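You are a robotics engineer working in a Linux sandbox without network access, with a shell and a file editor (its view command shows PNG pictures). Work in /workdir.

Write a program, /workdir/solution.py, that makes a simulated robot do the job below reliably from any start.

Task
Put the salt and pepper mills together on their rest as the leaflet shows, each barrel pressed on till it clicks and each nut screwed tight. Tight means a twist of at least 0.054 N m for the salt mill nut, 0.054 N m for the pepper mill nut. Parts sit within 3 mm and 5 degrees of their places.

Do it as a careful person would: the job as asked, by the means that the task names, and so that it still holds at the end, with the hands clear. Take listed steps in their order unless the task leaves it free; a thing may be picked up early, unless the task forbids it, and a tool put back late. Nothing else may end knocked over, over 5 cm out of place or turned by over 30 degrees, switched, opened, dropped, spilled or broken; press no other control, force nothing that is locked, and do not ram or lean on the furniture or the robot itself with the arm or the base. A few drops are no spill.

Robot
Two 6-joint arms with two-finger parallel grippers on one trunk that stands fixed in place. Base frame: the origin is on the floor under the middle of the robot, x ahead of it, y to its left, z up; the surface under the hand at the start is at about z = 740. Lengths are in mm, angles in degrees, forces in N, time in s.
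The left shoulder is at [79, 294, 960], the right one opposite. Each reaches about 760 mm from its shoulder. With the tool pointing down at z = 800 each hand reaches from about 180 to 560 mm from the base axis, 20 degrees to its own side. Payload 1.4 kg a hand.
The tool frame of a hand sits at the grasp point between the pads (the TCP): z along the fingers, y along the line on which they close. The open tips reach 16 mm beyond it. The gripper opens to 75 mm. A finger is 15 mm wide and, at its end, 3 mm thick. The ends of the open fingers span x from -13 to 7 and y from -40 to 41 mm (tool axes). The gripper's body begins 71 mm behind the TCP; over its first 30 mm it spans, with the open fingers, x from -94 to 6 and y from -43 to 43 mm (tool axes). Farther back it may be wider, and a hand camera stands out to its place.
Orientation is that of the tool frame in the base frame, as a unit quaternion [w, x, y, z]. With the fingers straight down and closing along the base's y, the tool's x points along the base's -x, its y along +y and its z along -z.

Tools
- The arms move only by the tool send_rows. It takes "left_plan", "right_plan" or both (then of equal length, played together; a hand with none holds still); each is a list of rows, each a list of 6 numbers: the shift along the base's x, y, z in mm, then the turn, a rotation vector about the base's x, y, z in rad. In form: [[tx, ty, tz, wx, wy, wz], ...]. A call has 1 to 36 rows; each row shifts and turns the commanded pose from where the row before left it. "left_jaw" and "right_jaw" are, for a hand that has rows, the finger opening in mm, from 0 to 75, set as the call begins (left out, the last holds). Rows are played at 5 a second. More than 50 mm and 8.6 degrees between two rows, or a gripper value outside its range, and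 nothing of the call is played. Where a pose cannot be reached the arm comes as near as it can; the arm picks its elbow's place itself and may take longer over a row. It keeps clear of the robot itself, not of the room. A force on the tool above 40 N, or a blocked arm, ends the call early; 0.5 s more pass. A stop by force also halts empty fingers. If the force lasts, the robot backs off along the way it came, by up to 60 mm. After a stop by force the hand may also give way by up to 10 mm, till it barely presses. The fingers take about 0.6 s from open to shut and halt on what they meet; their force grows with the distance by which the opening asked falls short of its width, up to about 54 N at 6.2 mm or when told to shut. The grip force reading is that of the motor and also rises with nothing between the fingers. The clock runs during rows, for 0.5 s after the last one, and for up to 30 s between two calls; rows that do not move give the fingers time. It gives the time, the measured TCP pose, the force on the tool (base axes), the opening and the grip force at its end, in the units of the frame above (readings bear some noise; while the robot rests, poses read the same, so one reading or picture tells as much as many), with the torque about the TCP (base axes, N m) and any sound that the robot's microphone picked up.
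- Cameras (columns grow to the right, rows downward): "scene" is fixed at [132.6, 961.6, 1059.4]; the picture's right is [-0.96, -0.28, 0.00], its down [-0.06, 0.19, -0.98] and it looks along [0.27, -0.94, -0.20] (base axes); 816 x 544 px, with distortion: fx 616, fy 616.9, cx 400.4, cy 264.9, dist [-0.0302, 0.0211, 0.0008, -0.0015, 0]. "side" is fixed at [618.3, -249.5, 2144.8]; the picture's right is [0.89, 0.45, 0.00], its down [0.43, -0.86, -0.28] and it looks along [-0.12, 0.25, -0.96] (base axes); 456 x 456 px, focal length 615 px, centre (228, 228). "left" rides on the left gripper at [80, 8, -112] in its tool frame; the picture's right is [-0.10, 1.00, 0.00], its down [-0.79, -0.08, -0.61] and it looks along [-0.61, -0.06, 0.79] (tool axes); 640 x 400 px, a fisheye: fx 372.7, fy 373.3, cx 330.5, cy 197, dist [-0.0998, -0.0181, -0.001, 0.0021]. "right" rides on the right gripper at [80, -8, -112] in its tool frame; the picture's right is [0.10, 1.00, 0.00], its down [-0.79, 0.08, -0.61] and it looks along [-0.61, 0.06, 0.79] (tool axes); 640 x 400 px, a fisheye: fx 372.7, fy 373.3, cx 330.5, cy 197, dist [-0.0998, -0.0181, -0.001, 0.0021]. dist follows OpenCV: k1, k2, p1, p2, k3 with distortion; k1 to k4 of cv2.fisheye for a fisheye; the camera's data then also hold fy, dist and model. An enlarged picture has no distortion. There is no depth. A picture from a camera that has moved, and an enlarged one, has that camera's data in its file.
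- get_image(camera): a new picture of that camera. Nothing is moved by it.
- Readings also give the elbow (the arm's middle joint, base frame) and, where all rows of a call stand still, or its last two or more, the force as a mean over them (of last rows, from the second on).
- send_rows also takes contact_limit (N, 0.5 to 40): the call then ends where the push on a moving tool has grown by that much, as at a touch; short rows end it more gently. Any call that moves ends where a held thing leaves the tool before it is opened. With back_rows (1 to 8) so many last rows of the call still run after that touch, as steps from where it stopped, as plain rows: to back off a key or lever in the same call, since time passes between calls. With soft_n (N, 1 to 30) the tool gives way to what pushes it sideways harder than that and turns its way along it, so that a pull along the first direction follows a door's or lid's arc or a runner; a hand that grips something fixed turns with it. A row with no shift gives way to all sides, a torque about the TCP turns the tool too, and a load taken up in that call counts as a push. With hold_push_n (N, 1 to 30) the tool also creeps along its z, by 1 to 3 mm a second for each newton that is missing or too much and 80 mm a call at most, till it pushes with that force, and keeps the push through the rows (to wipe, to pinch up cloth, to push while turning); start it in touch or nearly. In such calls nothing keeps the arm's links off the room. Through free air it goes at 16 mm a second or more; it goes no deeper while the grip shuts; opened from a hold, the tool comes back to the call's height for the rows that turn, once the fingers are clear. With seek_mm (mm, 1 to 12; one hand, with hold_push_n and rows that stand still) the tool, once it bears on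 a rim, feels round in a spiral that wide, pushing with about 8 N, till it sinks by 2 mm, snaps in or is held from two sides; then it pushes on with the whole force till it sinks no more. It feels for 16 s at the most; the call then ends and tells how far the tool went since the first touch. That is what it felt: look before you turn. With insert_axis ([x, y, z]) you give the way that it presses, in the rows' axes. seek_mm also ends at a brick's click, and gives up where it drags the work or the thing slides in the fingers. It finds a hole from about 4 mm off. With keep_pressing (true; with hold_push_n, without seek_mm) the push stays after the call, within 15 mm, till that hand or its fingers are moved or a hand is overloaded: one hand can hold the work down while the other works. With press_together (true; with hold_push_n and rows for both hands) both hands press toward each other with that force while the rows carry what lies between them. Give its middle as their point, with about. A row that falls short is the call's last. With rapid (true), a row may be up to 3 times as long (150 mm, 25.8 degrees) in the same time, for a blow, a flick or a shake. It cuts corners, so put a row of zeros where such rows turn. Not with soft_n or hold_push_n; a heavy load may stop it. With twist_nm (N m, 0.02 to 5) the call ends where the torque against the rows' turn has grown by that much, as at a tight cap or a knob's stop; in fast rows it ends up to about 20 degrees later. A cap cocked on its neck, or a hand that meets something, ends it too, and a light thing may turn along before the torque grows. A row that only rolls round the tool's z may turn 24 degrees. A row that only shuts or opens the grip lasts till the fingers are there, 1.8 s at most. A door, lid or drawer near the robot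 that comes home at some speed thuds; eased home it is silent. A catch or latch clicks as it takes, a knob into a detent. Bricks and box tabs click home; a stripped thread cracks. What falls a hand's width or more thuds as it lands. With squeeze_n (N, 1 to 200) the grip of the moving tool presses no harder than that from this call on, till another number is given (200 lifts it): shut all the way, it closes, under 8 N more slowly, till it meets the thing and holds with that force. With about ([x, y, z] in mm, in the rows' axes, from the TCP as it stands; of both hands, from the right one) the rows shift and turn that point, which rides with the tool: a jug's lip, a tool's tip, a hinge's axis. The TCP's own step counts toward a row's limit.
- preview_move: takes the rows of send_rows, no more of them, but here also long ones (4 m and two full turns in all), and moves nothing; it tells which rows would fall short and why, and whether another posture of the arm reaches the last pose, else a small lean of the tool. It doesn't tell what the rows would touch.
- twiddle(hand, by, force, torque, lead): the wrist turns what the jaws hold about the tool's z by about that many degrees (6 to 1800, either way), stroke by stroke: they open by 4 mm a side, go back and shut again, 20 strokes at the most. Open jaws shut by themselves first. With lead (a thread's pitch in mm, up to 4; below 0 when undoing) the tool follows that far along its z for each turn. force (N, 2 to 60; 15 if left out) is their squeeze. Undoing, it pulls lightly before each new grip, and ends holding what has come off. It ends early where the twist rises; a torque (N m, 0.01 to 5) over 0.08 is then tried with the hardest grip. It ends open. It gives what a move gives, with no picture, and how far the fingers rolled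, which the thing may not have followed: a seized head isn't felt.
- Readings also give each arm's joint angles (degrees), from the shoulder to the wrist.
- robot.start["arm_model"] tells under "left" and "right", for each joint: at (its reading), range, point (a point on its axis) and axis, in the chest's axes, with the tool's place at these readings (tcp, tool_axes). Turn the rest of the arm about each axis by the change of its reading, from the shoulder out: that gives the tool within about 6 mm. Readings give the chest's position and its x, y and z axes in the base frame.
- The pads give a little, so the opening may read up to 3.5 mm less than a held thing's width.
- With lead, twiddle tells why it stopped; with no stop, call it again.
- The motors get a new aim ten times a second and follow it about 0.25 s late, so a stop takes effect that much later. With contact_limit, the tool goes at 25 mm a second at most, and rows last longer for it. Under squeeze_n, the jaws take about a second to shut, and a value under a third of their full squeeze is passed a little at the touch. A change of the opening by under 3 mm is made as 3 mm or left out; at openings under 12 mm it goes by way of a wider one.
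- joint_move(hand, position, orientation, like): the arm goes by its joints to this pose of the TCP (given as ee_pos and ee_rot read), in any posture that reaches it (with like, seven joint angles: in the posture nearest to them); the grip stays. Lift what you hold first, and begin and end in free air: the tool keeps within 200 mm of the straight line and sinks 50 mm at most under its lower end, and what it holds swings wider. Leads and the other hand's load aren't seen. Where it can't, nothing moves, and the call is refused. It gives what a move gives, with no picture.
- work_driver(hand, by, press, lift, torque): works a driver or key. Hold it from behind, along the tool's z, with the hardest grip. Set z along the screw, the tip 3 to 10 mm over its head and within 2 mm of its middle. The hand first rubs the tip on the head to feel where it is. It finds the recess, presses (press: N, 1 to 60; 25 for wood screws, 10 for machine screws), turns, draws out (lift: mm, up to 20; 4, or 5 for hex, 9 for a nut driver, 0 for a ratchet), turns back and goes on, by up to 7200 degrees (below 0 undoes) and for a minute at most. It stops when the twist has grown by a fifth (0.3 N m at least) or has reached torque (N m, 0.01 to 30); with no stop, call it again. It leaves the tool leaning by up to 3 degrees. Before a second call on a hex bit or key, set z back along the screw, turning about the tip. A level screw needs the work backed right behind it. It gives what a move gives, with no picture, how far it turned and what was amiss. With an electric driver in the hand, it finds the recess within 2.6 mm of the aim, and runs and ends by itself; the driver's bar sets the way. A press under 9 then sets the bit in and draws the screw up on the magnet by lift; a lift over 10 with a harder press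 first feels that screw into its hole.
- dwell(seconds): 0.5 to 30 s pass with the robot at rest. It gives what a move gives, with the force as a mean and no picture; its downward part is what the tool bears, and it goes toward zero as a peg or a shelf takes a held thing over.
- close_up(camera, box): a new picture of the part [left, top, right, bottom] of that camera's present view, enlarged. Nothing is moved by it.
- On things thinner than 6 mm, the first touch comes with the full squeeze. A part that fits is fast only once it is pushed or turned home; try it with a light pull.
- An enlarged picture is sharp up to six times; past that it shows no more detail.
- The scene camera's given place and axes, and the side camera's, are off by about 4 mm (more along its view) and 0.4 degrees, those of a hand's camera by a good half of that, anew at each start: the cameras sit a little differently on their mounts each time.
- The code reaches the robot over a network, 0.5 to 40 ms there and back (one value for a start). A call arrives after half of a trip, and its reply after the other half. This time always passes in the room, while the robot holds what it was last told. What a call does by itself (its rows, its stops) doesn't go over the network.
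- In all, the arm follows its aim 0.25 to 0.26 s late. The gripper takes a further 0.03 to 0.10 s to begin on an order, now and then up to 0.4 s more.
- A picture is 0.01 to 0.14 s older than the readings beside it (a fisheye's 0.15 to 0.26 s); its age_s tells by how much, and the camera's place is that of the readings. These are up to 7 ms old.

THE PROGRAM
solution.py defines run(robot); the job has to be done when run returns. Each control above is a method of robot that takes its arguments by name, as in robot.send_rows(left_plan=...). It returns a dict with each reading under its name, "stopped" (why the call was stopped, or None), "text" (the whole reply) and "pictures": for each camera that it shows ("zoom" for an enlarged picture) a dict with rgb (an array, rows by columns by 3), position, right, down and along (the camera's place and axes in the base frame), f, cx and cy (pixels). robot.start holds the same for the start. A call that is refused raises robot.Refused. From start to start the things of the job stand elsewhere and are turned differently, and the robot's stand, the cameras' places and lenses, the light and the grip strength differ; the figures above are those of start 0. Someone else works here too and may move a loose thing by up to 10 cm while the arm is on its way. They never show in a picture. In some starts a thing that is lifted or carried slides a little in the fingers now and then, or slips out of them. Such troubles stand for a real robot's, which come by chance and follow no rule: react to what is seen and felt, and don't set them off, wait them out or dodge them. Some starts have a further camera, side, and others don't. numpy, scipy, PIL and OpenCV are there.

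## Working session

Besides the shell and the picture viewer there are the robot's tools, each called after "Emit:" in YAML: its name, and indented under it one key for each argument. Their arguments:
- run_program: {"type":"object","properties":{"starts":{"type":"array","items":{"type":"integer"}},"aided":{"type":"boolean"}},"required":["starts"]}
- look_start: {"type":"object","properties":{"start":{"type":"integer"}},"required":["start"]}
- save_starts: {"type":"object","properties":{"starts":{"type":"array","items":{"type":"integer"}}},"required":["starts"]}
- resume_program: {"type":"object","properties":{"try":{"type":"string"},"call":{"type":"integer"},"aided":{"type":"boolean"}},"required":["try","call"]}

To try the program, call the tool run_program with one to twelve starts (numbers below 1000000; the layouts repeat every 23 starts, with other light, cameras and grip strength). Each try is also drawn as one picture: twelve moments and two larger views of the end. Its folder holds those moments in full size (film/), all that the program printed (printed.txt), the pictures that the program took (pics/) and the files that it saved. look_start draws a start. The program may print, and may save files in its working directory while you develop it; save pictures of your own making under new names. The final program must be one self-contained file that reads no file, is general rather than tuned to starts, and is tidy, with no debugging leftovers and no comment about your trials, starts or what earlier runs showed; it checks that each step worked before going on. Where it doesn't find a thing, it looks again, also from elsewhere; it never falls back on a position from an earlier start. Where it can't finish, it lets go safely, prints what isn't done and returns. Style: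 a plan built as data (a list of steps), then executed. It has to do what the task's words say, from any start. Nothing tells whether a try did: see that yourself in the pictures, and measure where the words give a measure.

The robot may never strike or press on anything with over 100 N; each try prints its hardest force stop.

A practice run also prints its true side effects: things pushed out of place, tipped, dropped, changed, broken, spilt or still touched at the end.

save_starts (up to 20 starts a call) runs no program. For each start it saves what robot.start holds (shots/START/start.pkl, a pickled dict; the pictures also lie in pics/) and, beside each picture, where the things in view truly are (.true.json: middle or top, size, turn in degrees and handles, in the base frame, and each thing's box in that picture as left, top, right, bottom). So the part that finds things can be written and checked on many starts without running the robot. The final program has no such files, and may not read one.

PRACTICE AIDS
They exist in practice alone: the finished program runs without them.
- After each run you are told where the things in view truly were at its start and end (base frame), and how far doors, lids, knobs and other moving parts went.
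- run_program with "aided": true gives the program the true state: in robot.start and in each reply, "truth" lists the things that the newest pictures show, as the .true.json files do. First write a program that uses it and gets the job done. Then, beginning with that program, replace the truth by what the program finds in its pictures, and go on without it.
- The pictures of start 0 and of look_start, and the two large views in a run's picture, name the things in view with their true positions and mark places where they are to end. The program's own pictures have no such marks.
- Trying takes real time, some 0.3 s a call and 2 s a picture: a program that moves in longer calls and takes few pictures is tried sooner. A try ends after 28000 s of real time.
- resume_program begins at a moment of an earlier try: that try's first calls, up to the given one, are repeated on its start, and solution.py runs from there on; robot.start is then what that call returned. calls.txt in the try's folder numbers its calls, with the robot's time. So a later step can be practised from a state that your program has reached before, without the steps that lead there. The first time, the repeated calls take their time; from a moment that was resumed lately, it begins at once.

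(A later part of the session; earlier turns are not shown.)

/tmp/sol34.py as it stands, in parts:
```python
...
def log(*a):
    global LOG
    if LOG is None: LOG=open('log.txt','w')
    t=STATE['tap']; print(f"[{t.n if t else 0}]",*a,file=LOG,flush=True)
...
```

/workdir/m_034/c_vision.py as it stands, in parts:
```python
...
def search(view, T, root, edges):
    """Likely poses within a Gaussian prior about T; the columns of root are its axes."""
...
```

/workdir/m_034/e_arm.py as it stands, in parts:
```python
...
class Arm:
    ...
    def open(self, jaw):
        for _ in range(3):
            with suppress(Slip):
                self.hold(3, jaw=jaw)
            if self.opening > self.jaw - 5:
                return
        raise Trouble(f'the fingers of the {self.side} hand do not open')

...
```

```bash
cd /workdir; sed -n 280,445p runs/034_start219/log.txt | cut -c1-170
```

```text
[206] ===== 7 fit the pepper mill's shaft clock 302 real 457 cpu 60
[206] PLAN shaft at [615.6 -13.4 828.3] right pitch 42 bearing 270 pick 1.2 total 1.6
[210] v97 r see shaft 0.75 s5 n356 d[-0.8 -0.7  0.1  0.4  0.3] 
[210]     key 16.5 now 16.5 peak 13 next 7 world 113.8
[212] v98 r see shaft 0.69 s6 n391 d[-0.4  0.8  0.3  0.4  0.2] 
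[212]     key 16.5 now 17.0 peak 10 next 7 world 113.9
[218] grip shaft 5.5 off [-0.5 -0.1  0.2]  force [0.7 0.3 0.6] pads on part [ 0.  -0.5 72.2]
[221] v99 r see shaft 0.67 s1 n170 d[ 0.3  0.3  0.4  0.4 -0.2] 
[221] place 0.448552143068645 True [490.8  18.3 755.9]
[222] WATCH cost 0.7 dist 300 from vertical 69 own 48 apart 76
[225] v100 l see rest 0.75 s1 n170 d[-0.6 -0.1 -1.   0.1 -0.1] 
[225] v101 r see shaft 0.61 s3 n167 d[-0.1 -0.1 -0.1 -0.3  0.4] 
[225] v102 l see shaft 0.72 s3 n171 d[-1.3  1.2  1.3 -0.5  1.1] MOVED
[225] v103 r see shaft 0.60 s3 n140 d[-0.1 -0.9 -1.3 -0.4 -0.1] 
[225] v103 r see foot 0.66 s5 n159 d[ 0.2  1.3  0.2  0.6 -0.1] 
[225]     key 23.5 now 23.5 peak 22 next 14 world -30.2
[225] v104 l see foot 0.64 s2 n390 d[-0.6  0.3  0.3 -0.1 -0.2] 
[225]     key 23.5 now 23.5 peak 39 next 11 world -30.2
[225] line_up miss [-4.1 -5.1  2.3] turn [-1.6  2.1  1.8]
[228] v105 l see rest 0.79 s5 n180 d[ 0.8 -0.4 -0.4  0.1 -0.2] 
[228] v106 r see shaft 0.60 s1 n136 d[-0.3 -0.3  0.1 -0.2  0.2] 
[228] v107 l see shaft 0.71 s5 n175 d[-0.6  1.3  0.3  0.3 -0.1] 
[228] v108 r see foot 0.65 s6 n207 d[ 0.3 -0.   0.4  0.5  0. ] 
[228]     key 23.5 now 23.5 peak 29 next 12 world -30.2
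[228] v109 l see foot 0.66 s2 n393 d[-0.4  0.3  0.4 -0.2 -0.1] 
[228]     key 23.5 now 23.5 peak 39 next 10 world -30.2
[228] line_up miss [-4.3 -2.3 -7.5] turn [-0.8  1.   0.7]
[231] v110 l see rest 0.74 s4 n184 d[ 0.5 -0.2 -0.7  0.1 -0.1] 
[231] v111 r see shaft 0.63 s1 n138 d[-0.3 -0.2 -0.  -0.2  0.2] 
[231] v112 l see shaft 0.69 s5 n176 d[ 0.3 -0.  -0.3  0.4 -0.1] 
[231] v113 r see foot 0.67 s3 n158 d[-0.1  0.2  0.3  0.4  0. ] 
[231]     key 23.5 now 23.5 peak 26 next 16 world -30.2
[231] v114 l see foot 0.66 s1 n391 d[-0.4  0.2  0.1 -0.2 -0.1] 
[231]     key 23.5 now 23.5 peak 39 next 10 world -30.2
[231] line_up miss [-2.4 -0.8 -4.3] turn [-0.4  0.8  0.7]
[233]   lower 43.0 p0 miss [2.3 0.8 6.2] F [ 0.7  0.3 -0.5]
[234]   lower 45.7 p1 miss [-0.  -1.7  1.1] F [ 0.8  0.9 -0.5]
[235]   lower 40.7 p0 miss [1.2 0.2 6.4] F [ 0.1  0.1 -1.3]
[236]   lower 43.6 p1 miss [ 0.2 -0.6  2.9] F [-0.4  1.  -0.4]
[237]   lower 43.0 p2 miss [-6.3 -5.1 -5.4] F [-0.3 -0.5 -1.5]
[238]   lower 33.5 p0 miss [2.9 1.2 6.3] F [ 0.4  0.2 -0.8]
[239]   lower 36.3 p1 miss [-2.6 -2.6 -1.2] F [-0.3  0.2 -0.8]
[240]   lower 31.1 p0 miss [2.6 0.9 6.9] F [ 0.9 -0.2 -0.5]
[241]   lower 34.5 p1 miss [-1.4 -2.   0.3] F [-0.5 -1.1 -0.3]
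[242]   lower 29.5 p0 miss [2.6 0.7 6. ] F [-0.2  0.1 -1.4]
[243]   lower 31.9 p1 miss [-2.4 -2.7 -0.4] F [ 1.7  2.  -1.9]
[244]   lower 26.9 p0 miss [1.9 0.3 6.2] F [-0.7 -0.6 -1.6]
[245]   lower 29.7 p1 miss [ 0.4 -1.   1.9] F [ 1.7  1.4 -1.2]
[246]   lower 24.7 p0 miss [2.3 0.9 7.2] F [-0.2  0.2 -0.8]
[247]   lower 28.4 p1 miss [-1.6 -1.8  0.7] F [ 0.  -1.1 -0.4]
[248]   lower 23.4 p0 miss [3.  1.5 7.6] F [0.1 0.1 0.4]
[249]   lower 27.5 p1 miss [-2.6 -2.6 -0. ] F [-0.2  0.5 -1.3]
[250]   lower 22.5 p0 miss [1.4 0.3 7. ] F [-1.9 -1.6 -0.1]
[251]   lower 26.0 p1 miss [-1.3 -1.8  2. ] F [ 1.   0.2 -0.8]
[252]   lower 21.0 p0 miss [3.2 1.5 9.1] F [ 1.5  0.  -1.3]
[253]   lower 26.6 p1 miss [-2.4 -2.4 -0.2] F [-0.1 -0.4  0.7]
[254]   lower 21.6 p0 miss [1.9 0.8 7. ] F [-2.3 -0.9  0.5]
[255]   lower 25.2 p1 miss [-2.1 -2.4  0. ] F [-1.7 -1.6 -0.1]
[256]   lower 20.2 p0 miss [1.4 0.7 7.5] F [ 0.5 -1.3 -1.1]
[257]   lower 24.2 p1 miss [-2.2 -1.3  1.7] F [-0.8  0.1 -1.8]
[258]   lower 19.2 p0 miss [0.9 1.2 7.6] F [0.1 1.4 0. ]
[259]   lower 23.3 p1 miss [-4.5 -2.7  0.3] F [ 1.2  1.  -0.3]
[260]   lower 18.3 p0 miss [-0.1 -0.2  6.8] F [-0.3 -0.1 -0.8]
[261]   lower 21.6 p1 miss [-1.7 -1.5  1.9] F [-0.1 -0.6  0. ]
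[262]   lower 16.6 p0 miss [-0.1 -0.5  6.1] F [-0.2 -0.3 -1.9]
[263]   lower 19.2 p1 miss [-2.9 -2.9  0.1] F [-2.  -1.1 -0.1]
[264]   lower 19.2 p0 miss [ 0.  -1.1  2.1] F [-1.1 -1.3 -0.5]
[265]   lower 14.2 p0 miss [1.9 0.2 6.9] F [-0.4 -0.7 -0.9]
[266]   lower 17.6 p1 miss [-1.3 -2.3  1.5] F [ 0.8  0.  -1.6]
[267]   lower 17.6 p0 miss [ 0.2 -0.6  2.8] F [ 1.6  1.7 -1.4]
[268]   lower 15.1 p0 miss [ 0.3 -0.5  4.6] F [-1.1 -0.9 -1.3]
[269]   lower 16.2 p1 miss [-2.3 -2.4  2. ] F [ 0.4 -0.7  0.2]
[270]   lower 16.2 p0 miss [-0.3 -0.9  3.5] F [-0.7  0.1 -0.9]
[271]   lower 16.3 p1 miss [-2.1 -2.4  1.9] F [-1.4 -0.3 -0.2]
[272]   lower 16.3 p0 miss [0.9 0.4 4.8] F [ 1.   0.2 -0.5]
[273]   lower 17.6 p1 miss [-2.4 -1.8  1.4] F [ 1.2  0.6 -1.3]
[274]   lower 17.6 p0 miss [ 0.1 -0.   2.9] F [-1.  -1.  -1.4]
[275]   lower 15.1 p0 miss [1.4 1.3 6.1] F [ 1.1  0.3 -0.8]
[276]   lower 17.7 p1 miss [-1.7 -0.9  1.2] F [ 2.1  0.3 -1. ]
[277]   lower 17.7 p0 miss [ 0.  -0.2  1.8] F [-1.1 -0.7 -0.5]
[278]   lower 15.2 p0 miss [1.4 1.6 5.8] F [ 2.   1.1 -1. ]
[279]   lower 17.5 p1 miss [-0.7 -0.3  1.2] F [ 0.6 -0.6 -0.3]
[280]   lower 15.0 p0 miss [1.  1.4 4.9] F [-0.7 -0.3 -0.8]
[281]   lower 16.4 p1 miss [-2.3 -1.1 -0.2] F [ 0.6 -0.8 -1.5]
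[282]   lower 13.9 p0 miss [1.2 1.6 4.5] F [-0.8 -0.9 -0.5]
[283]   lower 14.9 p1 miss [-2.5 -1.5 -0.2] F [-3.1 -1.5 -0.3]
[284]   lower 12.4 p0 miss [0.8 1.3 4.7] F [0.1 0.8 0. ]
[285]   lower 13.6 p1 miss [-1.9 -0.9  1.3] F [ 0.   0.4 -0.8]
[286]   lower 11.1 p0 miss [1.6 1.5 5.4] F [ 0.6  0.3 -0.7]
[287]   lower 13.1 p1 miss [-1.5 -1.   1. ] F [-1.3 -1.7 -0.4]
[288]   lower 10.6 p0 miss [2.1 2.4 6.4] F [-0.1  0.   0.3]
[289]   lower 13.5 p1 miss [-0.4 -0.3  1.4] F [-1.2 -1.1 -0.9]
[290]   lower 11.0 p0 miss [2.1 2.4 6.4] F [ 2.4  1.9 -0.7]
[291]   lower 13.8 p1 miss [-3.6 -1.9 -1.1] F [-1.7 -1.4 -1. ]
[292]   lower 11.2 p0 miss [1.8 1.9 5.9] F [-1.  -1.4 -1.5]
[293]   lower 13.6 p1 miss [-2.7 -1.3 -0.8] F [-2.3  0.5  0.3]
[294]   lower 11.1 p0 miss [-0.4  0.3  3.3] F [-2.4 -1.6 -1.3]
[295]   lower 8.6 p0 miss [2.5 2.3 5.4] F [ 0.5  0.7 -0.6]
[296]   lower 10.5 p1 miss [-2.2 -1.1  0.6] F [0.2 0.6 0.3]
[297]   lower 8.0 p0 miss [1.6 1.8 5.2] F [ 0.1  0.3 -1. ]
[298]   lower 9.7 p1 miss [-1.8 -1.3  0.6] F [-2.4 -1.6 -1.7]
[299]   lower 7.2 p0 miss [1.6 1.4 5.3] F [-1.5 -0.4 -0.2]
[300]   lower 8.9 p1 miss [-1.8 -1.5  0.6] F [-1.8 -0.6 -0.8]
[301]   lower 6.4 p0 miss [2.4 1.6 5.5] F [-2.1 -1.8 -0.7]
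[302]   lower 8.4 p1 miss [-1.8 -1.4  0.9] F [-0.2  0.  -0.9]
[303]   lower 5.9 p0 miss [2.  1.2 6. ] F [-0.4 -0.2 -0.4]
[304]   lower 8.4 p1 miss [-1.4 -1.3  0.7] F [-2.1 -2.3 -0.8]
[305]   lower 5.9 p0 miss [2.9 2.1 6.6] F [ 0.9  0.2 -0.8]
[306]   lower 9.0 p1 miss [ 0.1 -0.1  1.5] F [ 0.6 -0.8 -0.7]
[307]   lower 6.5 p0 miss [1.5 1.5 5.3] F [-3.1 -1.9 -0.5]
[308]   lower 8.3 p1 miss [0.6 0.1 2.2] F [ 0.4  1.2 -1.1]
[309]   lower 5.8 p0 miss [2.5 1.7 5.8] F [ 0.  -0.6  0. ]
[310]   lower 8.1 p1 miss [1.2 0.6 2.8] F [1.7 1.4 0.3]
[311]   lower 7.4 p2 miss [-0.4 -1.5  0.8] F [ 1.4 -0.7 -1. ]
[312]   lower 4.9 p0 miss [1.3 0.4 3.7] F [ 0.1 -0.9 -0.2]
[313]   lower 5.1 p1 miss [-1.6 -1.9  1.6] F [-0.4  0.2 -0.3]
[314]   lower 2.6 p0 miss [1.8 0.5 5.8] F [ 0.  -1.2 -1. ]
[315]   lower 4.9 p1 miss [-0.8 -1.3  1.8] F [ 0.4 -0.1 -0.2]
[316]   lower 2.4 p0 miss [2.4 1.1 6.3] F [ 1.5  0.5 -0.8]
[317]   lower 5.2 p1 miss [-0.9 -1.3  0.7] F [ 0.2 -0.5  0. ]
[318]   lower 2.7 p0 miss [2.4 1.1 6.3] F [ 1.5  0.6 -1. ]
[319]   lower 5.5 p1 miss [-1.2 -1.7  0.8] F [ 2.1  1.5 -1. ]
[320]   lower 3.0 p0 miss [1.5 0.1 4.7] F [-0.9  0.2 -1.4]
[321]   lower 4.1 p1 miss [-0.9 -2.1  1.8] F [ 1.7  1.2 -1.3]
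[322]   lower 1.6 p0 miss [2.4 1.  6.6] F [ 0.3  0.4 -0.1]
[323]   lower 4.8 p1 miss [-1.  -1.5  0.1] F [0.6 0.4 0.3]
[324]   lower 2.3 p0 miss [2.4 0.9 5.6] F [ 0.8 -0.3 -0.8]
[325]   lower 4.4 p1 miss [-0.6 -1.5  0.3] F [ 1.  0. -1.]
[326]   lower 1.9 p0 miss [1.9 1.8 5.5] F [ 2.3  1.4 -0.8]
[327]   lower 3.9 p1 miss [-1.2 -0.9  0.9] F [-1.5 -1.  -0.8]
[328]   lower 1.4 p0 miss [1.3 1.8 5.5] F [-0.7 -0.5 -1.7]
[329]   lower 3.3 p1 miss [-1.3 -0.6  1.6] F [ 0.5  0.4 -1.1]
[330]   lower 0.8 p0 miss [1.1 1.1 4.6] F [-0.4 -0.5 -0.1]
[331]   lower 1.9 p1 miss [-0.9 -0.3  2.4] F [ 0.7  0.2 -0.2]
[332]   lower -0.6 p0 miss [0.6 1.  6. ] F [-0.4 -0.2 -2.1]
[333]   lower 1.9 p1 miss [-0.8 -0.5  2.4] F [ 1.6  1.4 -0.2]
[334]   lower -0.6 p0 miss [1.5 1.2 5.8] F [-0.4  0.2 -0.1]
[335]   lower 1.7 p1 miss [-0.8 -0.5  1.7] F [-3.2 -1.9 -0.2]
[336]   lower -0.8 p0 miss [1.6 1.2 5.6] F [-0.4 -0.6 -0.8]
[337]   lower 1.3 p1 miss [-0.8 -0.7  0.7] F [-1.7 -0.8 -1. ]
[338]   lower -1.2 p0 miss [0.9 1.1 5.6] F [-0.8  0.  -1.2]
[339]   lower 0.8 p1 miss [-1.1 -0.3  1.9] F [ 1.1  0.3 -1.3]
[340]   lower -1.7 p0 miss [1.9 1.3 5.8] F [ 0.  -1.4  1.2]
[341]   lower 0.7 p1 miss [-0.4 -0.8  2.3] F [ 0.1 -0.5 -0.1]
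[342]   lower -1.8 p0 miss [1.6 1.6 6.8] F [1.5 0.3 0.5]
[343]   lower 1.4 p1 miss [-0.4 -0.7  1. ] F [-0.3  0.  -0.8]
[344]   lower -1.1 p0 miss [1.2 0.3 4.6] F [ 0.7 -1.5 -0.2]
[345]   lower -0.0 p1 miss [-0.3 -1.1  2.4] F [ 0.8  0.4 -0.5]
[346]   lower -2.5 p0 miss [0.4 0.3 5.7] F [-0.8 -0.2 -1.2]
[347]   lower -0.3 p1 miss [-0.6 -1.1  2.5] F [ 1.6  0.6 -0.7]
[348]   lower -2.8 p0 miss [0.6 0.4 5.4] F [-3.1 -1.5  0.2]
[349]   lower -0.9 p1 miss [-0.6 -0.9  2.2] F [-1.8  0.  -0.4]
[350]   lower -3.4 p0 miss [0.8 0.4 5.4] F [ 0.1  0.  -0.4]
[351]   lower -1.6 p1 miss [-0.2 -0.7  2.2] F [-0.7 -0.1 -0.4]
[352]   lower -4.1 p0 miss [1.2 0.8 5.9] F [-0.4 -0.6 -0.5]
[353]   lower -1.7 p1 miss [0.4 0.1 2.3] F [0.3 0.1 0.7]
[354]   lower -4.2 p0 miss [0.7 0.7 5.3] F [ 0.6 -0.5  1.5]
[355]   lower -2.4 p1 miss [0.5 0.4 2.7] F [-0.1  0.7  1.7]
[356]   lower -3.2 p2 miss [0.2 0.4 3.2] F [-2.1 -1.9  0.7]
[357]   lower -3.5 p3 miss [0.3 0.2 3.4] F [0.4 1.  1.6]
[357] met -0.09123674667011983
[362] v115 l see rest 0.77 s3 n186 d[ 0.8  0.1 -0.4  0.  -0.1] 
[362] v115 l see shaft 0.77 s16 n185 d[2.1 0.1 2.  0.2 0.6] MOVED
[362] v116 r see shaft 0.63 s4 n269 d[-0.1 -0.4 -1.5 -0.5 -0.3] 
[362] SEATED pepper shaft [1.  1.2 1.6] tilt 0.5 TRUE 
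[362] ===== 8 fit the salt mill's ring clock 449 real 623 cpu 67
```

```bash
cd /workdir; cat m/e_arm.py
```

```text
from d_belief import *


# ---------------------------------------------------------------- one arm: its moves and its pictures

GRIP_POINT = np.array([-1.0, 0, 8])
WIDE_BOX = [180, 0, 480, 300]


def parking(side):
    return shift(250, -370 * SIDES[side], 990) @ tool_turn(0, 0)


def joint_path(side, corners):
    """How far along a path through these joint angles each of them lies, and a function that gives the angles at any distance."""
    dense = np.concatenate([np.linspace(a, b, 12, endpoint=False) for a, b in itertools.pairwise(corners)] + [corners[-1:]])
    T = forward(side, dense)
    moves = np.linalg.norm(np.diff(T[:, :3, 3], axis=0), axis=1)
    turns = Rotation.from_matrix(T[1:, :3, :3] @ np.swapaxes(T[:-1, :3, :3], 1, 2)).magnitude()
    along = np.r_[0, np.cumsum(np.maximum(moves, 330 * np.maximum(turns, np.abs(np.diff(dense, axis=0)).max(1))) + 1e-6)]
    return along[::12], lambda marks: np.transpose([np.interp(marks, along, joint) for joint in dense.T])


def crowded_ends(length, count):
    """Distances from 0 to the length that lie closest together at both ends."""
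    return length * (1 - np.cos(np.linspace(0, np.pi, count))) / 2


def paced(side, corners, pace):
    """Rows of joint angles along a path through the corners. They keep to the pace at each corner, and change it gently."""
    along, angles_at = joint_path(side, corners)
    marks = crowded_ends(along[-1], 150)
    limits = np.r_[0, np.interp(marks[1:-1], along, np.broadcast_to(pace, len(along))), 0]
    speeds = np.sqrt((limits ** 2 + 0.65 * np.max(pace) * np.abs(marks[:, None] - marks)).min(1))
    times = np.r_[0, np.cumsum(2 * np.diff(marks) / (speeds[1:] + speeds[:-1]))]
    return angles_at(np.interp(np.linspace(0, times[-1], max(3, int(times[-1]) + 2))[1:], times, marks))


class Arm:
    """An arm is sent to its aim (joint angles) plus a trim, which makes up for its sag and friction.

    Its stations are the poses that it will take, which the other arm has to keep clear of.
    """

    def __init__(self, robot, belief, side):
        self.robot, self.side, self.reply, self.other = robot, side, robot.start, None
        self.hand = Hand(belief, side, joint_readings(side, robot.start))
        self.aim, self.trim, self.sent = self.hand.q, np.zeros(6), forward(side, self.hand.q)
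        self.lens = robot.start['pictures'][side]
        self.eye = carry(inverse(self.sent), self.lens['position'][None])
        mount = pose(self.eye[0], camera_mount(side)[:3, :3])
        self.camera = Frame(belief, self.hand, mount, spread(2.3, 2.3, 2.3, 0.3, 0.3, 0.3))
        self.held, self.jaw, self.clicked = None, 75.0, False
        self.stations, self.parked = [parking(side)], False

    @property
    def opening(self):
        return self.reply[f'{self.side}_opening']

    @property
    def wrench(self):
        force = self.reply.get(f'{self.side}_mean force', self.reply[f'{self.side}_force'])
        return np.r_[force, 1000 * np.array(self.reply[f'{self.side}_moment'])]

    @contextmanager
    def stationed(self, poses):
        self.stations = poses
        try:
            yield
        finally:
            self.stations = [parking(self.side)]

    def read(self, reply):
        """Takes in the readings of an arm that was at rest, or was stopped."""
        self.reply, q = reply, joint_readings(self.side, reply)
        if np.abs(q - self.hand.q).max() > 0.04 * DEG:
            self.hand.follow([q])

    def play(self, path, jaw=None, **options):
        """Plays joint angles, one row each, and takes in the readings."""
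        if jaw is not None:
            self.jaw = options[f'{self.side}_jaw'] = float(np.clip(jaw, 0, 75))
        for part in np.array_split(np.array(path), (len(path) + 35) // 36):
            poses = [self.sent, *forward(self.side, part + self.trim)]
            rows = [step_between(a, b).round(6).tolist() for a, b in itertools.pairwise(poses)]
            self.reply = self.robot.send_rows(**{f'{self.side}_plan': rows}, **options)
            self.aim, self.sent, self.parked = part[-1], poses[-1], False
            self.clicked |= bool(re.search('heard.*(click|snap)', self.reply['text']))
            self.other.read(self.reply)
            if self.reply['stopped'] or 'out of reach' in self.reply['text']:
                self.fell_short()
            else:
                self.hand.follow(part - part[-1] + joint_readings(self.side, self.reply))

    def fell_short(self):
        """After a move that ended early, the pose that is read becomes the commanded one. Only a small shortfall is no trouble."""
        side, reply = self.side, self.reply
        self.read(reply)
        short = step_between(self.sent, forward(side, self.hand.q))
        self.aim, self.trim, self.sent = self.hand.q, np.zeros(6), forward(side, self.hand.q)
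        if reply['stopped']:
            raise (Slip if 'left the tool' in reply['stopped'] else Trouble)(f"the {side} arm was stopped: {reply['stopped']}")
        position, orientation, like = (np.array(reply[f'{side}_{name}']).tolist() for name in ('ee_pos', 'ee_rot', 'joint angles'))
        with suppress(self.robot.Refused):
            self.read(self.robot.joint_move(hand=side, position=position, orientation=orientation, like=like))
        if np.linalg.norm(short[:3]) > 8 or np.linalg.norm(short[3:]) > 4 * DEG:
            raise Trouble(f'a pose was out of the reach of the {side} arm')

    def hold(self, rows, **options):
        self.play([self.aim] * rows, **options)

    def open(self, jaw):
        for _ in range(3):
            with suppress(Slip):
                self.hold(3, jaw=jaw)
            if self.opening > self.jaw - 5:
                return
        raise Trouble(f'the fingers of the {self.side} hand do not open')

    def relax(self, still=0, **options):
        """Takes the push off the hand where it is."""
        self.move([self.hand.q], 20, still, **options)

    def shut(self, squeeze):
        self.relax(4, jaw=0, squeeze_n=squeeze)
        for _ in range(3):
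            if self.reply[f'{self.side}_grip_force'] < 3:
                self.hold(2)

    def has(self, part):
        """Whether the fingers are as far apart as they are round this part."""
        return max(PARTS[part.kind].width - 8, 2.5) < self.opening < 2 * max(part.shape.bands)[0] + 2

    def rebase(self, part=0.8, wanted=None):
        """Trims by a part of the lag behind the aim, or behind the wanted angles; the next move makes up for it."""
        trim = np.clip(self.trim + part * ((self.aim if wanted is None else wanted) - self.hand.q), -4 * DEG, 4 * DEG)
        self.trim, self.aim = trim, self.aim + self.trim - trim

    def drop_trim(self):
        self.aim, self.trim = self.aim + self.trim, np.zeros(6)

    def reaches(self, T):
        return self.hand.readings_for(T)[1] > 2 * DEG

    def joints(self, T, push=0.0, point=GRIP_POINT):
        """The joint angles to ask for so that the hand has the pose while it pushes straight down at the point."""
        q, room = self.hand.readings_for(T)
        if room < 0:
            raise Trouble(f'a pose is beyond the reach of the {self.side} arm')
        return q - push * rises(self.side, q, point) / STIFFNESS if push else q

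    def move(self, corners, pace=32, still=2, **options):
        """Goes through the corners. Pictures are a little late, so the last rows stand still."""
        self.play([*paced(self.side, np.array([self.aim, *corners]), pace), *[corners[-1]] * still], **options)

    def glide(self, T, pace=12, **options):
        """Moves the hand along a straight line."""
        start = self.hand.pose
        count = int(np.linalg.norm(T[:3, 3] - start[:3, 3]) / 15) + 1
        self.move([self.joints(between(start, T, (k + 1) / count)) for k in range(count)], pace, 1, **options)

    def miss(self, T, point=GRIP_POINT):
        """How far a point of the hand is from where the pose would put it."""
        return (carry(self.hand.pose, point[None]) - carry(T, point[None]))[0]

    def settle(self, T, point=GRIP_POINT, tolerance=1.1):
        """Works the hand onto a pose in free air, against the friction of its joints. It gives up where it rests on something."""
        for _ in range(5):
            if np.linalg.norm(self.miss(T, point)) < tolerance or self.wrench[2] > 4:
                return
            self.rebase()
            self.play([self.joints(T)])

    def picture(self, points=None):
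        """An enlarged picture that holds the points, or a wide one. An outstretched arm is slow to come to rest."""
        if self.hand.q[2] < 36 * DEG:
            self.hold(2)
        box = WIDE_BOX
        if points is not None:
            seen = carry(inverse(self.camera.pose), points)
            flat = np.clip(seen[:, :2] / np.maximum(seen[:, 2:], 10), (-0.9, -0.6), (0.9, 0.4))
            half = max(0.55 * np.ptp(flat, axis=0).max(), 50 / max(seen[:, 2].mean(), 100), 0.15)
            middle = (flat.min(0) + flat.max(0)) / 2
            middle[1] = max(middle[1], half - 0.62)
            lens = self.lens
            K = np.array([[lens['f'], 0, lens['cx']], [0, lens['fy'], lens['cy']], [0, 0, 1]])
            corners = cv2.fisheye.distortPoints((middle + half * grid([-1, 1], [-1, 1]))[None], K, lens['dist'])[0]
            box = [corners[:2, 0].mean(), corners[::2, 1].mean(), corners[2:, 0].mean(), corners[1::2, 1].mean()]
            box = np.clip(np.round(box), 0, [640, 400] * 2).astype(int).tolist()
        for _ in range(2):
            picture = self.robot.close_up(camera=self.side, box=box)['pictures']['zoom']
            if np.linalg.norm(carry(forward(self.side, self.hand.q), self.eye) - picture['position']) < 2:
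                break
            self.hold(2)
        return View(picture)
```

```bash
cd /workdir; python3 - <<'EOF'
import re,glob
rows=[]
for f in sorted(glob.glob('runs/03[1-4]_start*/log.txt')):
    n=0;step='';ups=0;prev=None
    for line in open(f):
        m=re.search(r"lower (-?[\d.]+) p(\d) miss \[\s*(\S+)\s+(\S+)\s+(\S+?)\s*\]",line)
        if '=====' in line: step=line.split('=====')[1][:34]
        if m:
            h=float(m.group(1))+float(m.group(5)); n+=1
            if prev is not None and h>prev+1 and m.group(2)=='0': ups+=1
            prev=h
        else:
            if n: rows.append((n,ups,f[5:17],step))
            n=0;ups=0;prev=None
rows.sort(reverse=True)
for r in rows[:25]: print(r)
print(len(rows), sum(r[1]>0 for r in rows), sum(r[1]>2 for r in rows))
EOF
```

```text
(125, 45, '034_start219', " 7 fit the pepper mill's shaft clo")
(87, 17, '034_start117', " 10 fit the salt mill's sleeve clo")
(77, 29, '032_start170', " 6 fit the salt mill's shaft clock")
(67, 10, '034_start163', " 10 fit the salt mill's sleeve clo")
(57, 8, '034_start212', " 10 fit the salt mill's sleeve clo")
(49, 13, '033_start211', " 5 fit the pepper mill's foot cloc")
(49, 1, '034_start123', " 10 fit the salt mill's sleeve clo")
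(48, 11, '033_start218', " 7 fit the pepper mill's shaft clo")
(47, 4, '031_start154', " 17 fit the salt mill's head clock")
(39, 1, '033_start211', " 7 fit the pepper mill's shaft clo")
(38, 8, '031_start148', " 8 fit the pepper mill's ring cloc")
(34, 3, '031_start149', " 10 fit the pepper mill's sleeve c")
(34, 2, '032_start163', " 16 fit the salt mill's collar clo")
(34, 1, '034_start219', " 11 fit the pepper mill's sleeve c")
(34, 0, '034_start219', " 10 fit the salt mill's sleeve clo")
(33, 1, '034_start208', " 11 fit the pepper mill's sleeve c")
(33, 1, '032_start179', " 11 fit the pepper mill's sleeve c")
(32, 4, '032_start180', " 11 fit the pepper mill's sleeve c")
(32, 0, '034_start47/', " 10 fit the salt mill's sleeve clo")
(32, 0, '034_start208', " 10 fit the salt mill's sleeve clo")
(31, 0, '034_start47/', " 11 fit the pepper mill's sleeve c")
(31, 0, '034_start163', " 11 fit the pepper mill's sleeve c")
(31, 0, '034_start117', " 11 fit the pepper mill's sleeve c")
(30, 0, '034_start221', " 10 fit the salt mill's sleeve clo")
(30, 0, '034_start212', " 11 fit the pepper mill's sleeve c")
641 69 13
```

```bash
cd /workdir; awk '/===== 10/,/===== 11/' runs/034_start117/log.txt | grep -v "see \|key " | cut -c1-100 | head -110
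```

```text
[347] ===== 10 fit the salt mill's sleeve clock 547 real 718 cpu 79
[347] PLAN sleeve at [642.6 -38.7 751.2] right pitch 42 bearing 20 pick 1.0 total 1.8
[362] grip sleeve 13.2 off [ 0.8 -0.7  0.3]  force [ 1.3  0.3 -0.1] pads on part [-0.2 -0.8 14.2]
[365] place 0.7527287470548615 True [498.8 119.3 814.9]
[366] WATCH cost 2.0 dist 300 from vertical 69 own 68 apart 86
[369] line_up miss [ 4.4 -0.7  5.1] turn [ 0.1  0.2 -0. ]
[372] line_up miss [ 1.1 -0.8 -1.8] turn [-0.3  0.7  0.1]
[373]   lower 138.7 p0 miss [-0.5 -0.4  0.4] F [2.4 0.9 0.9]
[374]   lower 133.7 p0 miss [-0.6 -0.  -0.1] F [2.3 2.4 0.3]
[375]   lower 128.7 p0 miss [0.4 1.  4.3] F [ 1.4  0.8 -0.2]
[376]   lower 129.4 p1 miss [-2.  -0.8  1.5] F [3.  2.4 0.9]
[377]   lower 129.4 p0 miss [-1.   0.6  2.1] F [-3.3 -3.  -0.7]
[378]   lower 126.9 p0 miss [-0.2  1.2  5.4] F [-1.  -1.9  0.6]
[379]   lower 128.8 p1 miss [-1.1 -0.3  2.4] F [ 1.1 -0.5  0.4]
[380]   lower 126.3 p0 miss [0.2 0.9 5.3] F [-3.2 -3.8 -0.9]
[381]   lower 128.0 p1 miss [-2.6 -2.4 -3. ] F [-4.  -3.4 -1.3]
[382]   lower 128.0 p0 miss [1.1 1.2 5.1] F [-1.5 -1.   0.1]
[383]   lower 129.6 p1 miss [-1.7 -0.1 -0.1] F [ 0.6  1.4 -0.4]
[384]   lower 129.6 p0 miss [-0.1  1.2  1. ] F [0.4 0.4 0.6]
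[385]   lower 127.1 p0 miss [-0.2  0.9 -0.7] F [-3.4 -2.4 -2. ]
[386]   lower 124.6 p0 miss [0.2 0.5 1.4] F [0.2 1.3 0.5]
[387]   lower 122.1 p0 miss [-0.2 -0.1  0.2] F [1.2 1.4 0.1]
[388]   lower 119.6 p0 miss [0.4 0.4 1.1] F [ 0.4  0.6 -0.7]
[389]   lower 117.1 p0 miss [ 0.4 -0.   1.3] F [2.1 1.6 1.2]
[390]   lower 114.6 p0 miss [-0.1 -0.6  1.2] F [1.1 0.7 0.6]
[391]   lower 112.1 p0 miss [ 0.3 -0.3  2.2] F [ 0.3  1.1 -0.1]
[392]   lower 109.6 p0 miss [ 0.5 -0.3  2.6] F [0.8 0.8 0. ]
[393]   lower 107.1 p0 miss [ 0.4 -0.2  3.5] F [-0.3  1.  -0.6]
[394]   lower 104.6 p0 miss [-0.2 -1.   1.3] F [1.4 0.6 0.1]
[395]   lower 99.6 p0 miss [ 0.5 -0.4  3.9] F [-2.1 -1.3 -0.2]
[396]   lower 94.6 p0 miss [ 0.8 -0.   7.5] F [-0.4  0.8  0.1]
[397]   lower 93.1 p0 miss [ 0.8 -0.3  8.2] F [0.3 0.3 0.6]
[398]   lower 97.8 p1 miss [-2.1 -3.5  0.5] F [3.  2.  0.5]
[399]   lower 92.8 p0 miss [ 1.  -0.3  6.6] F [-1.8  0.7 -0.1]
[400]   lower 95.8 p1 miss [-2.8 -3.6 -1.1] F [-1.9 -2.  -0.7]
[401]   lower 90.7 p0 miss [-0.3 -1.   4.7] F [-0.2 -0.7 -0.5]
[402]   lower 91.9 p1 miss [-2.6 -3.7 -1.5] F [0.9 0.1 0.5]
[403]   lower 86.4 p0 miss [ 0.1 -0.5  6.6] F [1.9 1.  0.3]
[404]   lower 89.5 p1 miss [-2.6 -2.7 -0.1] F [1.9 2.4 0.6]
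[405]   lower 84.5 p0 miss [-0.7 -0.8  2.7] F [ 0.9  1.4 -0.6]
[406]   lower 79.5 p0 miss [-0.2 -0.9  3.7] F [ 1.6  1.1 -0.7]
[407]   lower 74.5 p0 miss [ 1.3 -0.8  9.2] F [2.3 3.8 0.8]
[408]   lower 80.3 p1 miss [-2.6 -4.  -1.6] F [-1.  -1.5  0. ]
[409]   lower 74.7 p0 miss [ 0.4 -1.   5.4] F [-1.6 -2.6 -0.4]
[410]   lower 76.5 p1 miss [-1.6 -2.4 -0.8] F [-0.6 -1.1 -0.1]
[411]   lower 71.5 p0 miss [-0.3 -1.1  5.3] F [-1.  -0.3 -0.9]
[412]   lower 73.3 p1 miss [-1.6 -1.7  2.4] F [3.2 1.7 0.2]
[413]   lower 68.3 p0 miss [0.  0.2 7.2] F [ 0.2 -0.8  0.5]
[414]   lower 72.0 p1 miss [-2.5 -1.5  0.8] F [-1.7 -1.1 -1. ]
[415]   lower 67.0 p0 miss [-0.1  0.   7. ] F [-2.9 -2.4  0.2]
[416]   lower 70.5 p1 miss [-2.5 -2.6 -0.9] F [-3.3 -3.4 -0.5]
[417]   lower 65.5 p0 miss [1.5 0.3 7.3] F [0.3 1.1 0.4]
[418]   lower 69.3 p1 miss [-2.  -2.2  0. ] F [0.8 0.4 0.6]
[419]   lower 64.3 p0 miss [0.4 0.6 5.7] F [-1.6 -1.6  0.3]
[420]   lower 66.5 p1 miss [-1.2 -1.7 -0.2] F [ 1.   1.3 -0.4]
[421]   lower 61.5 p0 miss [0.7 1.  6.5] F [3.2 3.1 0.2]
[422]   lower 64.5 p1 miss [-2.3 -2.7 -0.8] F [-3.9 -3.8  0.1]
[423]   lower 59.5 p0 miss [0.1 0.5 4.8] F [-0.4  1.4  1. ]
[424]   lower 60.9 p1 miss [-1.3 -1.5  1. ] F [ 0.1 -0.8  0.2]
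[425]   lower 55.9 p0 miss [0.1 0.1 6.5] F [-1.7 -1.5  0.1]
[426]   lower 58.9 p1 miss [-1.  -1.3  1.4] F [0.5 1.3 0.2]
[427]   lower 53.9 p0 miss [-0.5 -0.5  4.6] F [-1.  -1.8 -0.7]
[428]   lower 49.5 p0 miss [0.6 0.2 8.3] F [-1.3 -0.8  0.7]
[429]   lower 54.3 p1 miss [-2.4 -2.3 -0. ] F [3.5 2.1 0.9]
[430]   lower 49.3 p0 miss [-0.2 -0.1  4.6] F [-2.7 -0.4 -1.1]
[431]   lower 50.4 p1 miss [-1.4 -1.7  1.2] F [1.  0.7 0.1]
[432]   lower 45.4 p0 miss [-0.5 -0.6  5.8] F [-0.8 -0.4  0.1]
[433]   lower 47.6 p1 miss [-1.6 -2.1  1.1] F [-0.6 -1.  -0.1]
[434]   lower 42.6 p0 miss [ 0.4 -0.   7.5] F [-1.7 -0.5  0.5]
[435]   lower 46.6 p1 miss [-1.9 -1.6 -0. ] F [-3.2 -2.5  0.5]
[436]   lower 41.6 p0 miss [0.  0.2 6. ] F [0.5 0.4 1.1]
[437]   lower 44.1 p1 miss [-1.  -1.3  1.2] F [-1.2 -0.4  0.4]
[438]   lower 39.1 p0 miss [1.  1.1 8.1] F [ 3.4  2.4 -0.1]
[439]   lower 43.7 p1 miss [-1.  -1.8  1. ] F [2.9 2.4 0.2]
[440]   lower 38.7 p0 miss [0.8 0.2 5.4] F [2.3 1.6 0.4]
[441]   lower 40.6 p1 miss [-0.9 -1.8  0.8] F [0.  0.2 0.7]
[442]   lower 38.1 p0 miss [-0.   0.1  5.5] F [-3.7 -4.1  0.3]
[443]   lower 40.1 p1 miss [-2.3 -2.6 -0.9] F [0.5 0.9 0.7]
[444]   lower 37.6 p0 miss [-0.7 -0.6  3.3] F [ 0.3 -0.6  0.6]
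[445]   lower 35.1 p0 miss [-0.3 -0.1  6.2] F [0.  0.5 0.5]
[446]   lower 37.8 p1 miss [-2.  -2.3  0.7] F [1.2 1.2 0.5]
[447]   lower 35.3 p0 miss [-0.6 -0.3  4.7] F [-2.5 -2.6 -0.4]
[448]   lower 36.5 p1 miss [-1.7 -2.1  1.9] F [1.9 1.  0.3]
[449]   lower 34.0 p0 miss [0.3 0.5 6.3] F [ 1.6  1.5 -0.5]
[450]   lower 36.7 p1 miss [-1.1 -1.5  1.6] F [0.2 0.7 0.3]
[451]   lower 34.2 p0 miss [-0.5 -0.4  5. ] F [-0.3 -1.1  0.2]
[452]   lower 35.7 p1 miss [-2.4 -1.5 -0.6] F [-2.2 -3.1 -0.6]
[453]   lower 33.2 p0 miss [-0.1  0.6  4.4] F [ 0.7  1.1 -0.2]
[454]   lower 34.1 p1 miss [-1.2 -1.   1.4] F [1.4 0.6 0.3]
[455]   lower 31.6 p0 miss [-0.1 -0.2  5.1] F [-1.2 -0.5 -0.8]
[456]   lower 33.3 p1 miss [-0.9 -1.5  1.2] F [0.3 0.  0.5]
[457]   lower 30.8 p0 miss [-0.1 -0.5  4.5] F [-2.5 -1.4 -0.1]
[458]   lower 31.8 p1 miss [-1.2 -1.7  2.7] F [ 1.2  2.3 -0.1]
[459]   lower 31.0 p2 miss [-2.9 -3.5 -0.9] F [0.5 1.3 0.8]
[459] met 30.135322680890454
[464] SEATED salt sleeve [ 1.3  0.1 -0. ] tilt 0.2 TRUE 
[464] ===== 11 fit the pepper mill's sleeve clock 668 real 867 cpu 83
```

```bash
cd /workdir; awk '/===== 10/,/===== 11/' runs/034_start212/log.txt | grep -v "see \|key " | cut -c1-100 | head -80;  awk '/===== 11/,/END/' runs/034_start212/log.txt | grep -v "see \|key " | cut -c1-100 | head -50
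```

```text
[381] ===== 10 fit the salt mill's sleeve clock 567 real 752 cpu 80
[381] PLAN sleeve at [ 591.2 -211.7  751.1] right pitch 45 bearing 10 pick 1.1 total 1.6
[389] grip sleeve 13.9 off [ 0.5 -1.6  0.6]  force [-0.3  0.1  0.2] pads on part [ 0.4 -1.6 14.3]
[392] place 0.4991537416783979 True [490.2 129.4 815.5]
[393] WATCH cost 1.4 dist 300 from vertical 61 own 69 apart 101
[396] line_up miss [ 6.2 -0.6 12.4] turn [ 0.2 -0.1 -0.2]
[399] line_up miss [ 2.9 -2.9 -5.6] turn [-0.5  0.8 -0.2]
[402] line_up miss [-0.7 -0.4 -2.6] turn [-0.3  0.5  0.2]
[403]   lower 137.9 p0 miss [-1.2 -0.6 -1.7] F [1.3 1.2 0. ]
[404]   lower 132.2 p0 miss [-0.   0.5  0.1] F [0.8 0.7 0.4]
[405]   lower 129.7 p0 miss [-0.1 -0.5 -2.5] F [ 1.3  1.6 -0.3]
[406]   lower 125.6 p0 miss [-0.2 -0.3 -0.3] F [-3.5 -2.8 -1.1]
[407]   lower 123.1 p0 miss [ 0.2 -0.1  2.6] F [-0.1 -0.8  0.1]
[408]   lower 120.6 p0 miss [1.  0.9 5.7] F [1.  2.2 0.8]
[409]   lower 122.8 p1 miss [-2.6 -2.7 -1.9] F [-2.5 -4.1 -1.6]
[410]   lower 119.4 p0 miss [0.4 0.1 3.2] F [-1.  -1.4  0.1]
[411]   lower 116.9 p0 miss [1.  1.  5.7] F [ 0.2  0.2 -0.2]
[412]   lower 119.1 p1 miss [-2.3 -1.9 -0.9] F [1.6 1.4 1.3]
[413]   lower 116.6 p0 miss [-0.6  0.3  2.6] F [-1.8 -2.8 -0.9]
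[414]   lower 114.1 p0 miss [-1.   1.1  4.1] F [0.  0.4 0.3]
[415]   lower 111.6 p0 miss [-0.4  2.1  5.8] F [-0.8 -0.9  0.2]
[416]   lower 113.9 p1 miss [-3.4 -1.3 -1.4] F [2.3 3.5 0.2]
[417]   lower 110.9 p0 miss [-1.4  1.1  2.1] F [ 1.6  2.6 -1.1]
[418]   lower 108.4 p0 miss [-0.6  2.1  4.8] F [3.5 2.7 0.3]
[419]   lower 109.8 p1 miss [-4.  -1.5 -3.3] F [-0.6 -0.9 -0.4]
[420]   lower 102.5 p0 miss [-1.6  0.8 -0.2] F [ 1.3  0.7 -1.5]
[421]   lower 97.5 p0 miss [0.8 0.5 3.9] F [-1.6 -1.7  0.6]
[422]   lower 97.9 p1 miss [-2.3 -2.3 -0.5] F [ 1.8  2.4 -0.9]
[423]   lower 92.9 p0 miss [ 0.5 -0.6  5.4] F [ 1.   1.1 -0.4]
[424]   lower 94.8 p1 miss [-3.1 -3.2 -2.4] F [-2.7 -3.5  0.1]
[425]   lower 88.4 p0 miss [-0.2 -1.2  4.6] F [-1.9 -1.8 -1.3]
[426]   lower 89.5 p1 miss [-3.3 -4.2 -2. ] F [-2.4 -3.3 -0.5]
[427]   lower 83.5 p0 miss [0.5 0.4 7.6] F [0.2 0.8 0.9]
[428]   lower 87.6 p1 miss [-2.5 -2.5  0.5] F [1.  0.6 0.3]
[429]   lower 82.6 p0 miss [-0.1 -0.3  4.7] F [-1.7 -2.  -0.1]
[430]   lower 83.8 p1 miss [-3.3 -2.2 -2. ] F [ 1.5  1.9 -0.8]
[431]   lower 77.8 p0 miss [-0.6  0.5  6.5] F [ 2.4  3.1 -0.1]
[432]   lower 80.7 p1 miss [-1.8 -1.1  1. ] F [-0.7  0.8 -0.7]
[433]   lower 75.7 p0 miss [-0.3  0.4  5.4] F [-1.4 -2.   0.2]
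[434]   lower 77.6 p1 miss [-3.7 -2.8 -1.4] F [-0.6 -1.5 -0.5]
[435]   lower 72.3 p0 miss [0.2 0.9 5.4] F [-2.1 -2.6 -1. ]
[436]   lower 74.2 p1 miss [-2.7 -1.9 -1. ] F [0.  0.7 0. ]
[437]   lower 69.2 p0 miss [-0.9  0.9  3.8] F [-3.  -3.2 -1.5]
[438]   lower 69.5 p1 miss [-3.5 -2.5 -2.4] F [0.5 0.8 0.6]
[439]   lower 63.1 p0 miss [-1.1  0.9  6. ] F [-2.7 -3.6  0.1]
[440]   lower 65.6 p1 miss [-3.3 -1.6 -0.6] F [1.1 0.5 1.7]
[441]   lower 60.6 p0 miss [-0.4  0.6  3.8] F [-2.8 -3.9 -0.2]
[442]   lower 60.9 p1 miss [-2.1 -1.3 -1.4] F [1.7 0.6 0.1]
[443]   lower 55.6 p0 miss [0.8 1.5 3.8] F [-0.8 -1.5 -0.4]
[444]   lower 55.9 p1 miss [-1.8 -1.3 -0.6] F [ 2.   1.9 -1.1]
[445]   lower 50.9 p0 miss [0.6 1.  5. ] F [-3.1 -3.2  0.3]
[446]   lower 52.3 p1 miss [-2.8 -2.3 -2.8] F [-2.7 -2.   0.5]
[447]   lower 45.5 p0 miss [0.2 0.3 4.3] F [0.2 0.4 1.1]
[448]   lower 46.4 p1 miss [-1.6 -1.3 -0.7] F [0.9 1.7 0.4]
[449]   lower 41.4 p0 miss [0.3 0.5 5.8] F [ 2.4  1.6 -0.1]
[450]   lower 43.6 p1 miss [-1.1 -0.8 -0.5] F [0.1 0.9 0.1]
[451]   lower 41.1 p0 miss [0.1 0.1 2.5] F [ 1.6  1.1 -0.3]
[452]   lower 38.6 p0 miss [0.3 0.7 5. ] F [ 1.9 -0.5  0.5]
[453]   lower 40.1 p1 miss [-2.8 -2.4 -2.1] F [-0.1 -0.4 -0.2]
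[454]   lower 36.6 p0 miss [0.2 1.9 5.2] F [2.  2.5 0. ]
[455]   lower 38.3 p1 miss [-2.7 -1.2 -1.5] F [-0.3  0.4  0.4]
[456]   lower 35.2 p0 miss [-0.   1.   2.8] F [-0.8 -0.9  1.1]
[457]   lower 32.7 p0 miss [-0.7  0.6  3.2] F [0.6 0.2 0.8]
[458]   lower 30.2 p0 miss [-0.5  0.9  5.7] F [-0.8  0.2  0.2]
[459]   lower 32.4 p1 miss [-3.3 -2.4 -3.9] F [-0.5 -0.1  0.5]
[459] met 28.55473923371835
[464] SEATED salt sleeve [1.1 0.6 0.2] tilt 0.3 TRUE 
[464] ===== 11 fit the pepper mill's sleeve clock 653 real 866 cpu 85
[464] ===== 11 fit the pepper mill's sleeve clock 653 real 866 cpu 85
[464] PLAN sleeve at [337.3  36.6 751. ] right pitch 30 bearing 50 pick 0.6 total 1.0
[472] grip sleeve 13.9 off [0.9 0.  0.3]  force [-0.  -0.2  0.3] pads on part [-0.4 -0.5 14.3]
[475] place 0.3710900521889089 True [487.8  29.6 815.6]
[476] WATCH cost 1.9 dist 300 from vertical 69 own 55 apart 80
[479] line_up miss [-1.   3.6 10.5] turn [-0.1 -0.1  0.1]
[482] line_up miss [-0.9  0.7 -3.8] turn [-0.7  0.7  0. ]
[483]   lower 136.7 p0 miss [-1.5  0.6 -1.1] F [2.5 2.1 0.6]
[484]   lower 131.6 p0 miss [-0.1 -0.8 -1.2] F [-2.9 -2.2 -1.8]
[485]   lower 128.9 p0 miss [ 0.5 -0.1 -0.1] F [-0.3  0.4  0.1]
[486]   lower 126.4 p0 miss [ 0.4 -0.2 -0.1] F [-3.6 -2.  -2.3]
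[487]   lower 123.9 p0 miss [0.8 0.  1.5] F [-0.7 -0.2 -0.1]
[488]   lower 121.4 p0 miss [-0.5 -0.9 -2.1] F [0.6 0.9 0.7]
[489]   lower 117.8 p0 miss [-0.7 -0.8 -1.1] F [1.6 0.8 1.1]
[490]   lower 115.2 p0 miss [-0.   0.1  1. ] F [1.1 0.4 1.2]
[491]   lower 112.7 p0 miss [0.1 0.2 1.4] F [1.7 1.1 0.1]
[492]   lower 110.2 p0 miss [0.4 0.1 2.7] F [ 1.5  0.6 -0.2]
[493]   lower 107.7 p0 miss [0.2 0.  2.3] F [0.6 0.3 0.4]
[494]   lower 105.2 p0 miss [-0.  -0.1  2.3] F [3.3 2.7 0.2]
[495]   lower 100.2 p0 miss [-0.8 -0.8 -0.3] F [1.4 0.9 0.7]
[496]   lower 95.2 p0 miss [ 0.2 -0.1  3.3] F [0.7 0.  0.1]
[497]   lower 90.2 p0 miss [ 0.1 -0.   4.4] F [-0.1 -0.1 -0.2]
[498]   lower 85.6 p0 miss [ 0.7 -0.   5.6] F [0.5 0.6 0.5]
[499]   lower 82.2 p0 miss [-0.3 -0.4  2.9] F [-3.  -1.6 -0.5]
[500]   lower 77.2 p0 miss [0.6 0.  5.3] F [1.  0.2 0.1]
[501]   lower 73.5 p0 miss [-0.2 -0.7  4.8] F [-2.3 -2.2 -0.8]
[502]   lower 69.3 p0 miss [0.  1.1 4.1] F [2.4 2.  0.4]
[503]   lower 64.4 p0 miss [-0.1  0.8  3.2] F [1.  0.8 0. ]
[504]   lower 59.4 p0 miss [-0.5  0.1  1.8] F [0.7 0.9 1. ]
[505]   lower 54.4 p0 miss [0.1 0.5 4.6] F [-0.3  0.5  1.2]
[506]   lower 50.0 p0 miss [-0.3  0.2  4.9] F [1.9 1.5 0.5]
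[507]   lower 45.9 p0 miss [-0.3 -0.3  4.3] F [ 1.4 -0.1  1. ]
[508]   lower 41.2 p0 miss [ 0.  -0.2  3.5] F [ 0.6 -0.2 -0.1]
[509]   lower 36.2 p0 miss [ 0.1 -0.2  4.2] F [1.3 0.6 0.9]
[510]   lower 33.7 p0 miss [-0.1 -0.4  3.1] F [1.1 0.1 0.8]
[511]   lower 31.2 p0 miss [0.4 0.1 4.9] F [-0.5 -0.3  1. ]
[512]   lower 32.6 p1 miss [-2.2 -1.6 -0.8] F [0.7 0.9 0.6]
[512] met 31.811735586930354
[517] SEATED pepper sleeve [ 0.7 -0.2  0.5] tilt 0.4 TRUE 
[517] END None
```

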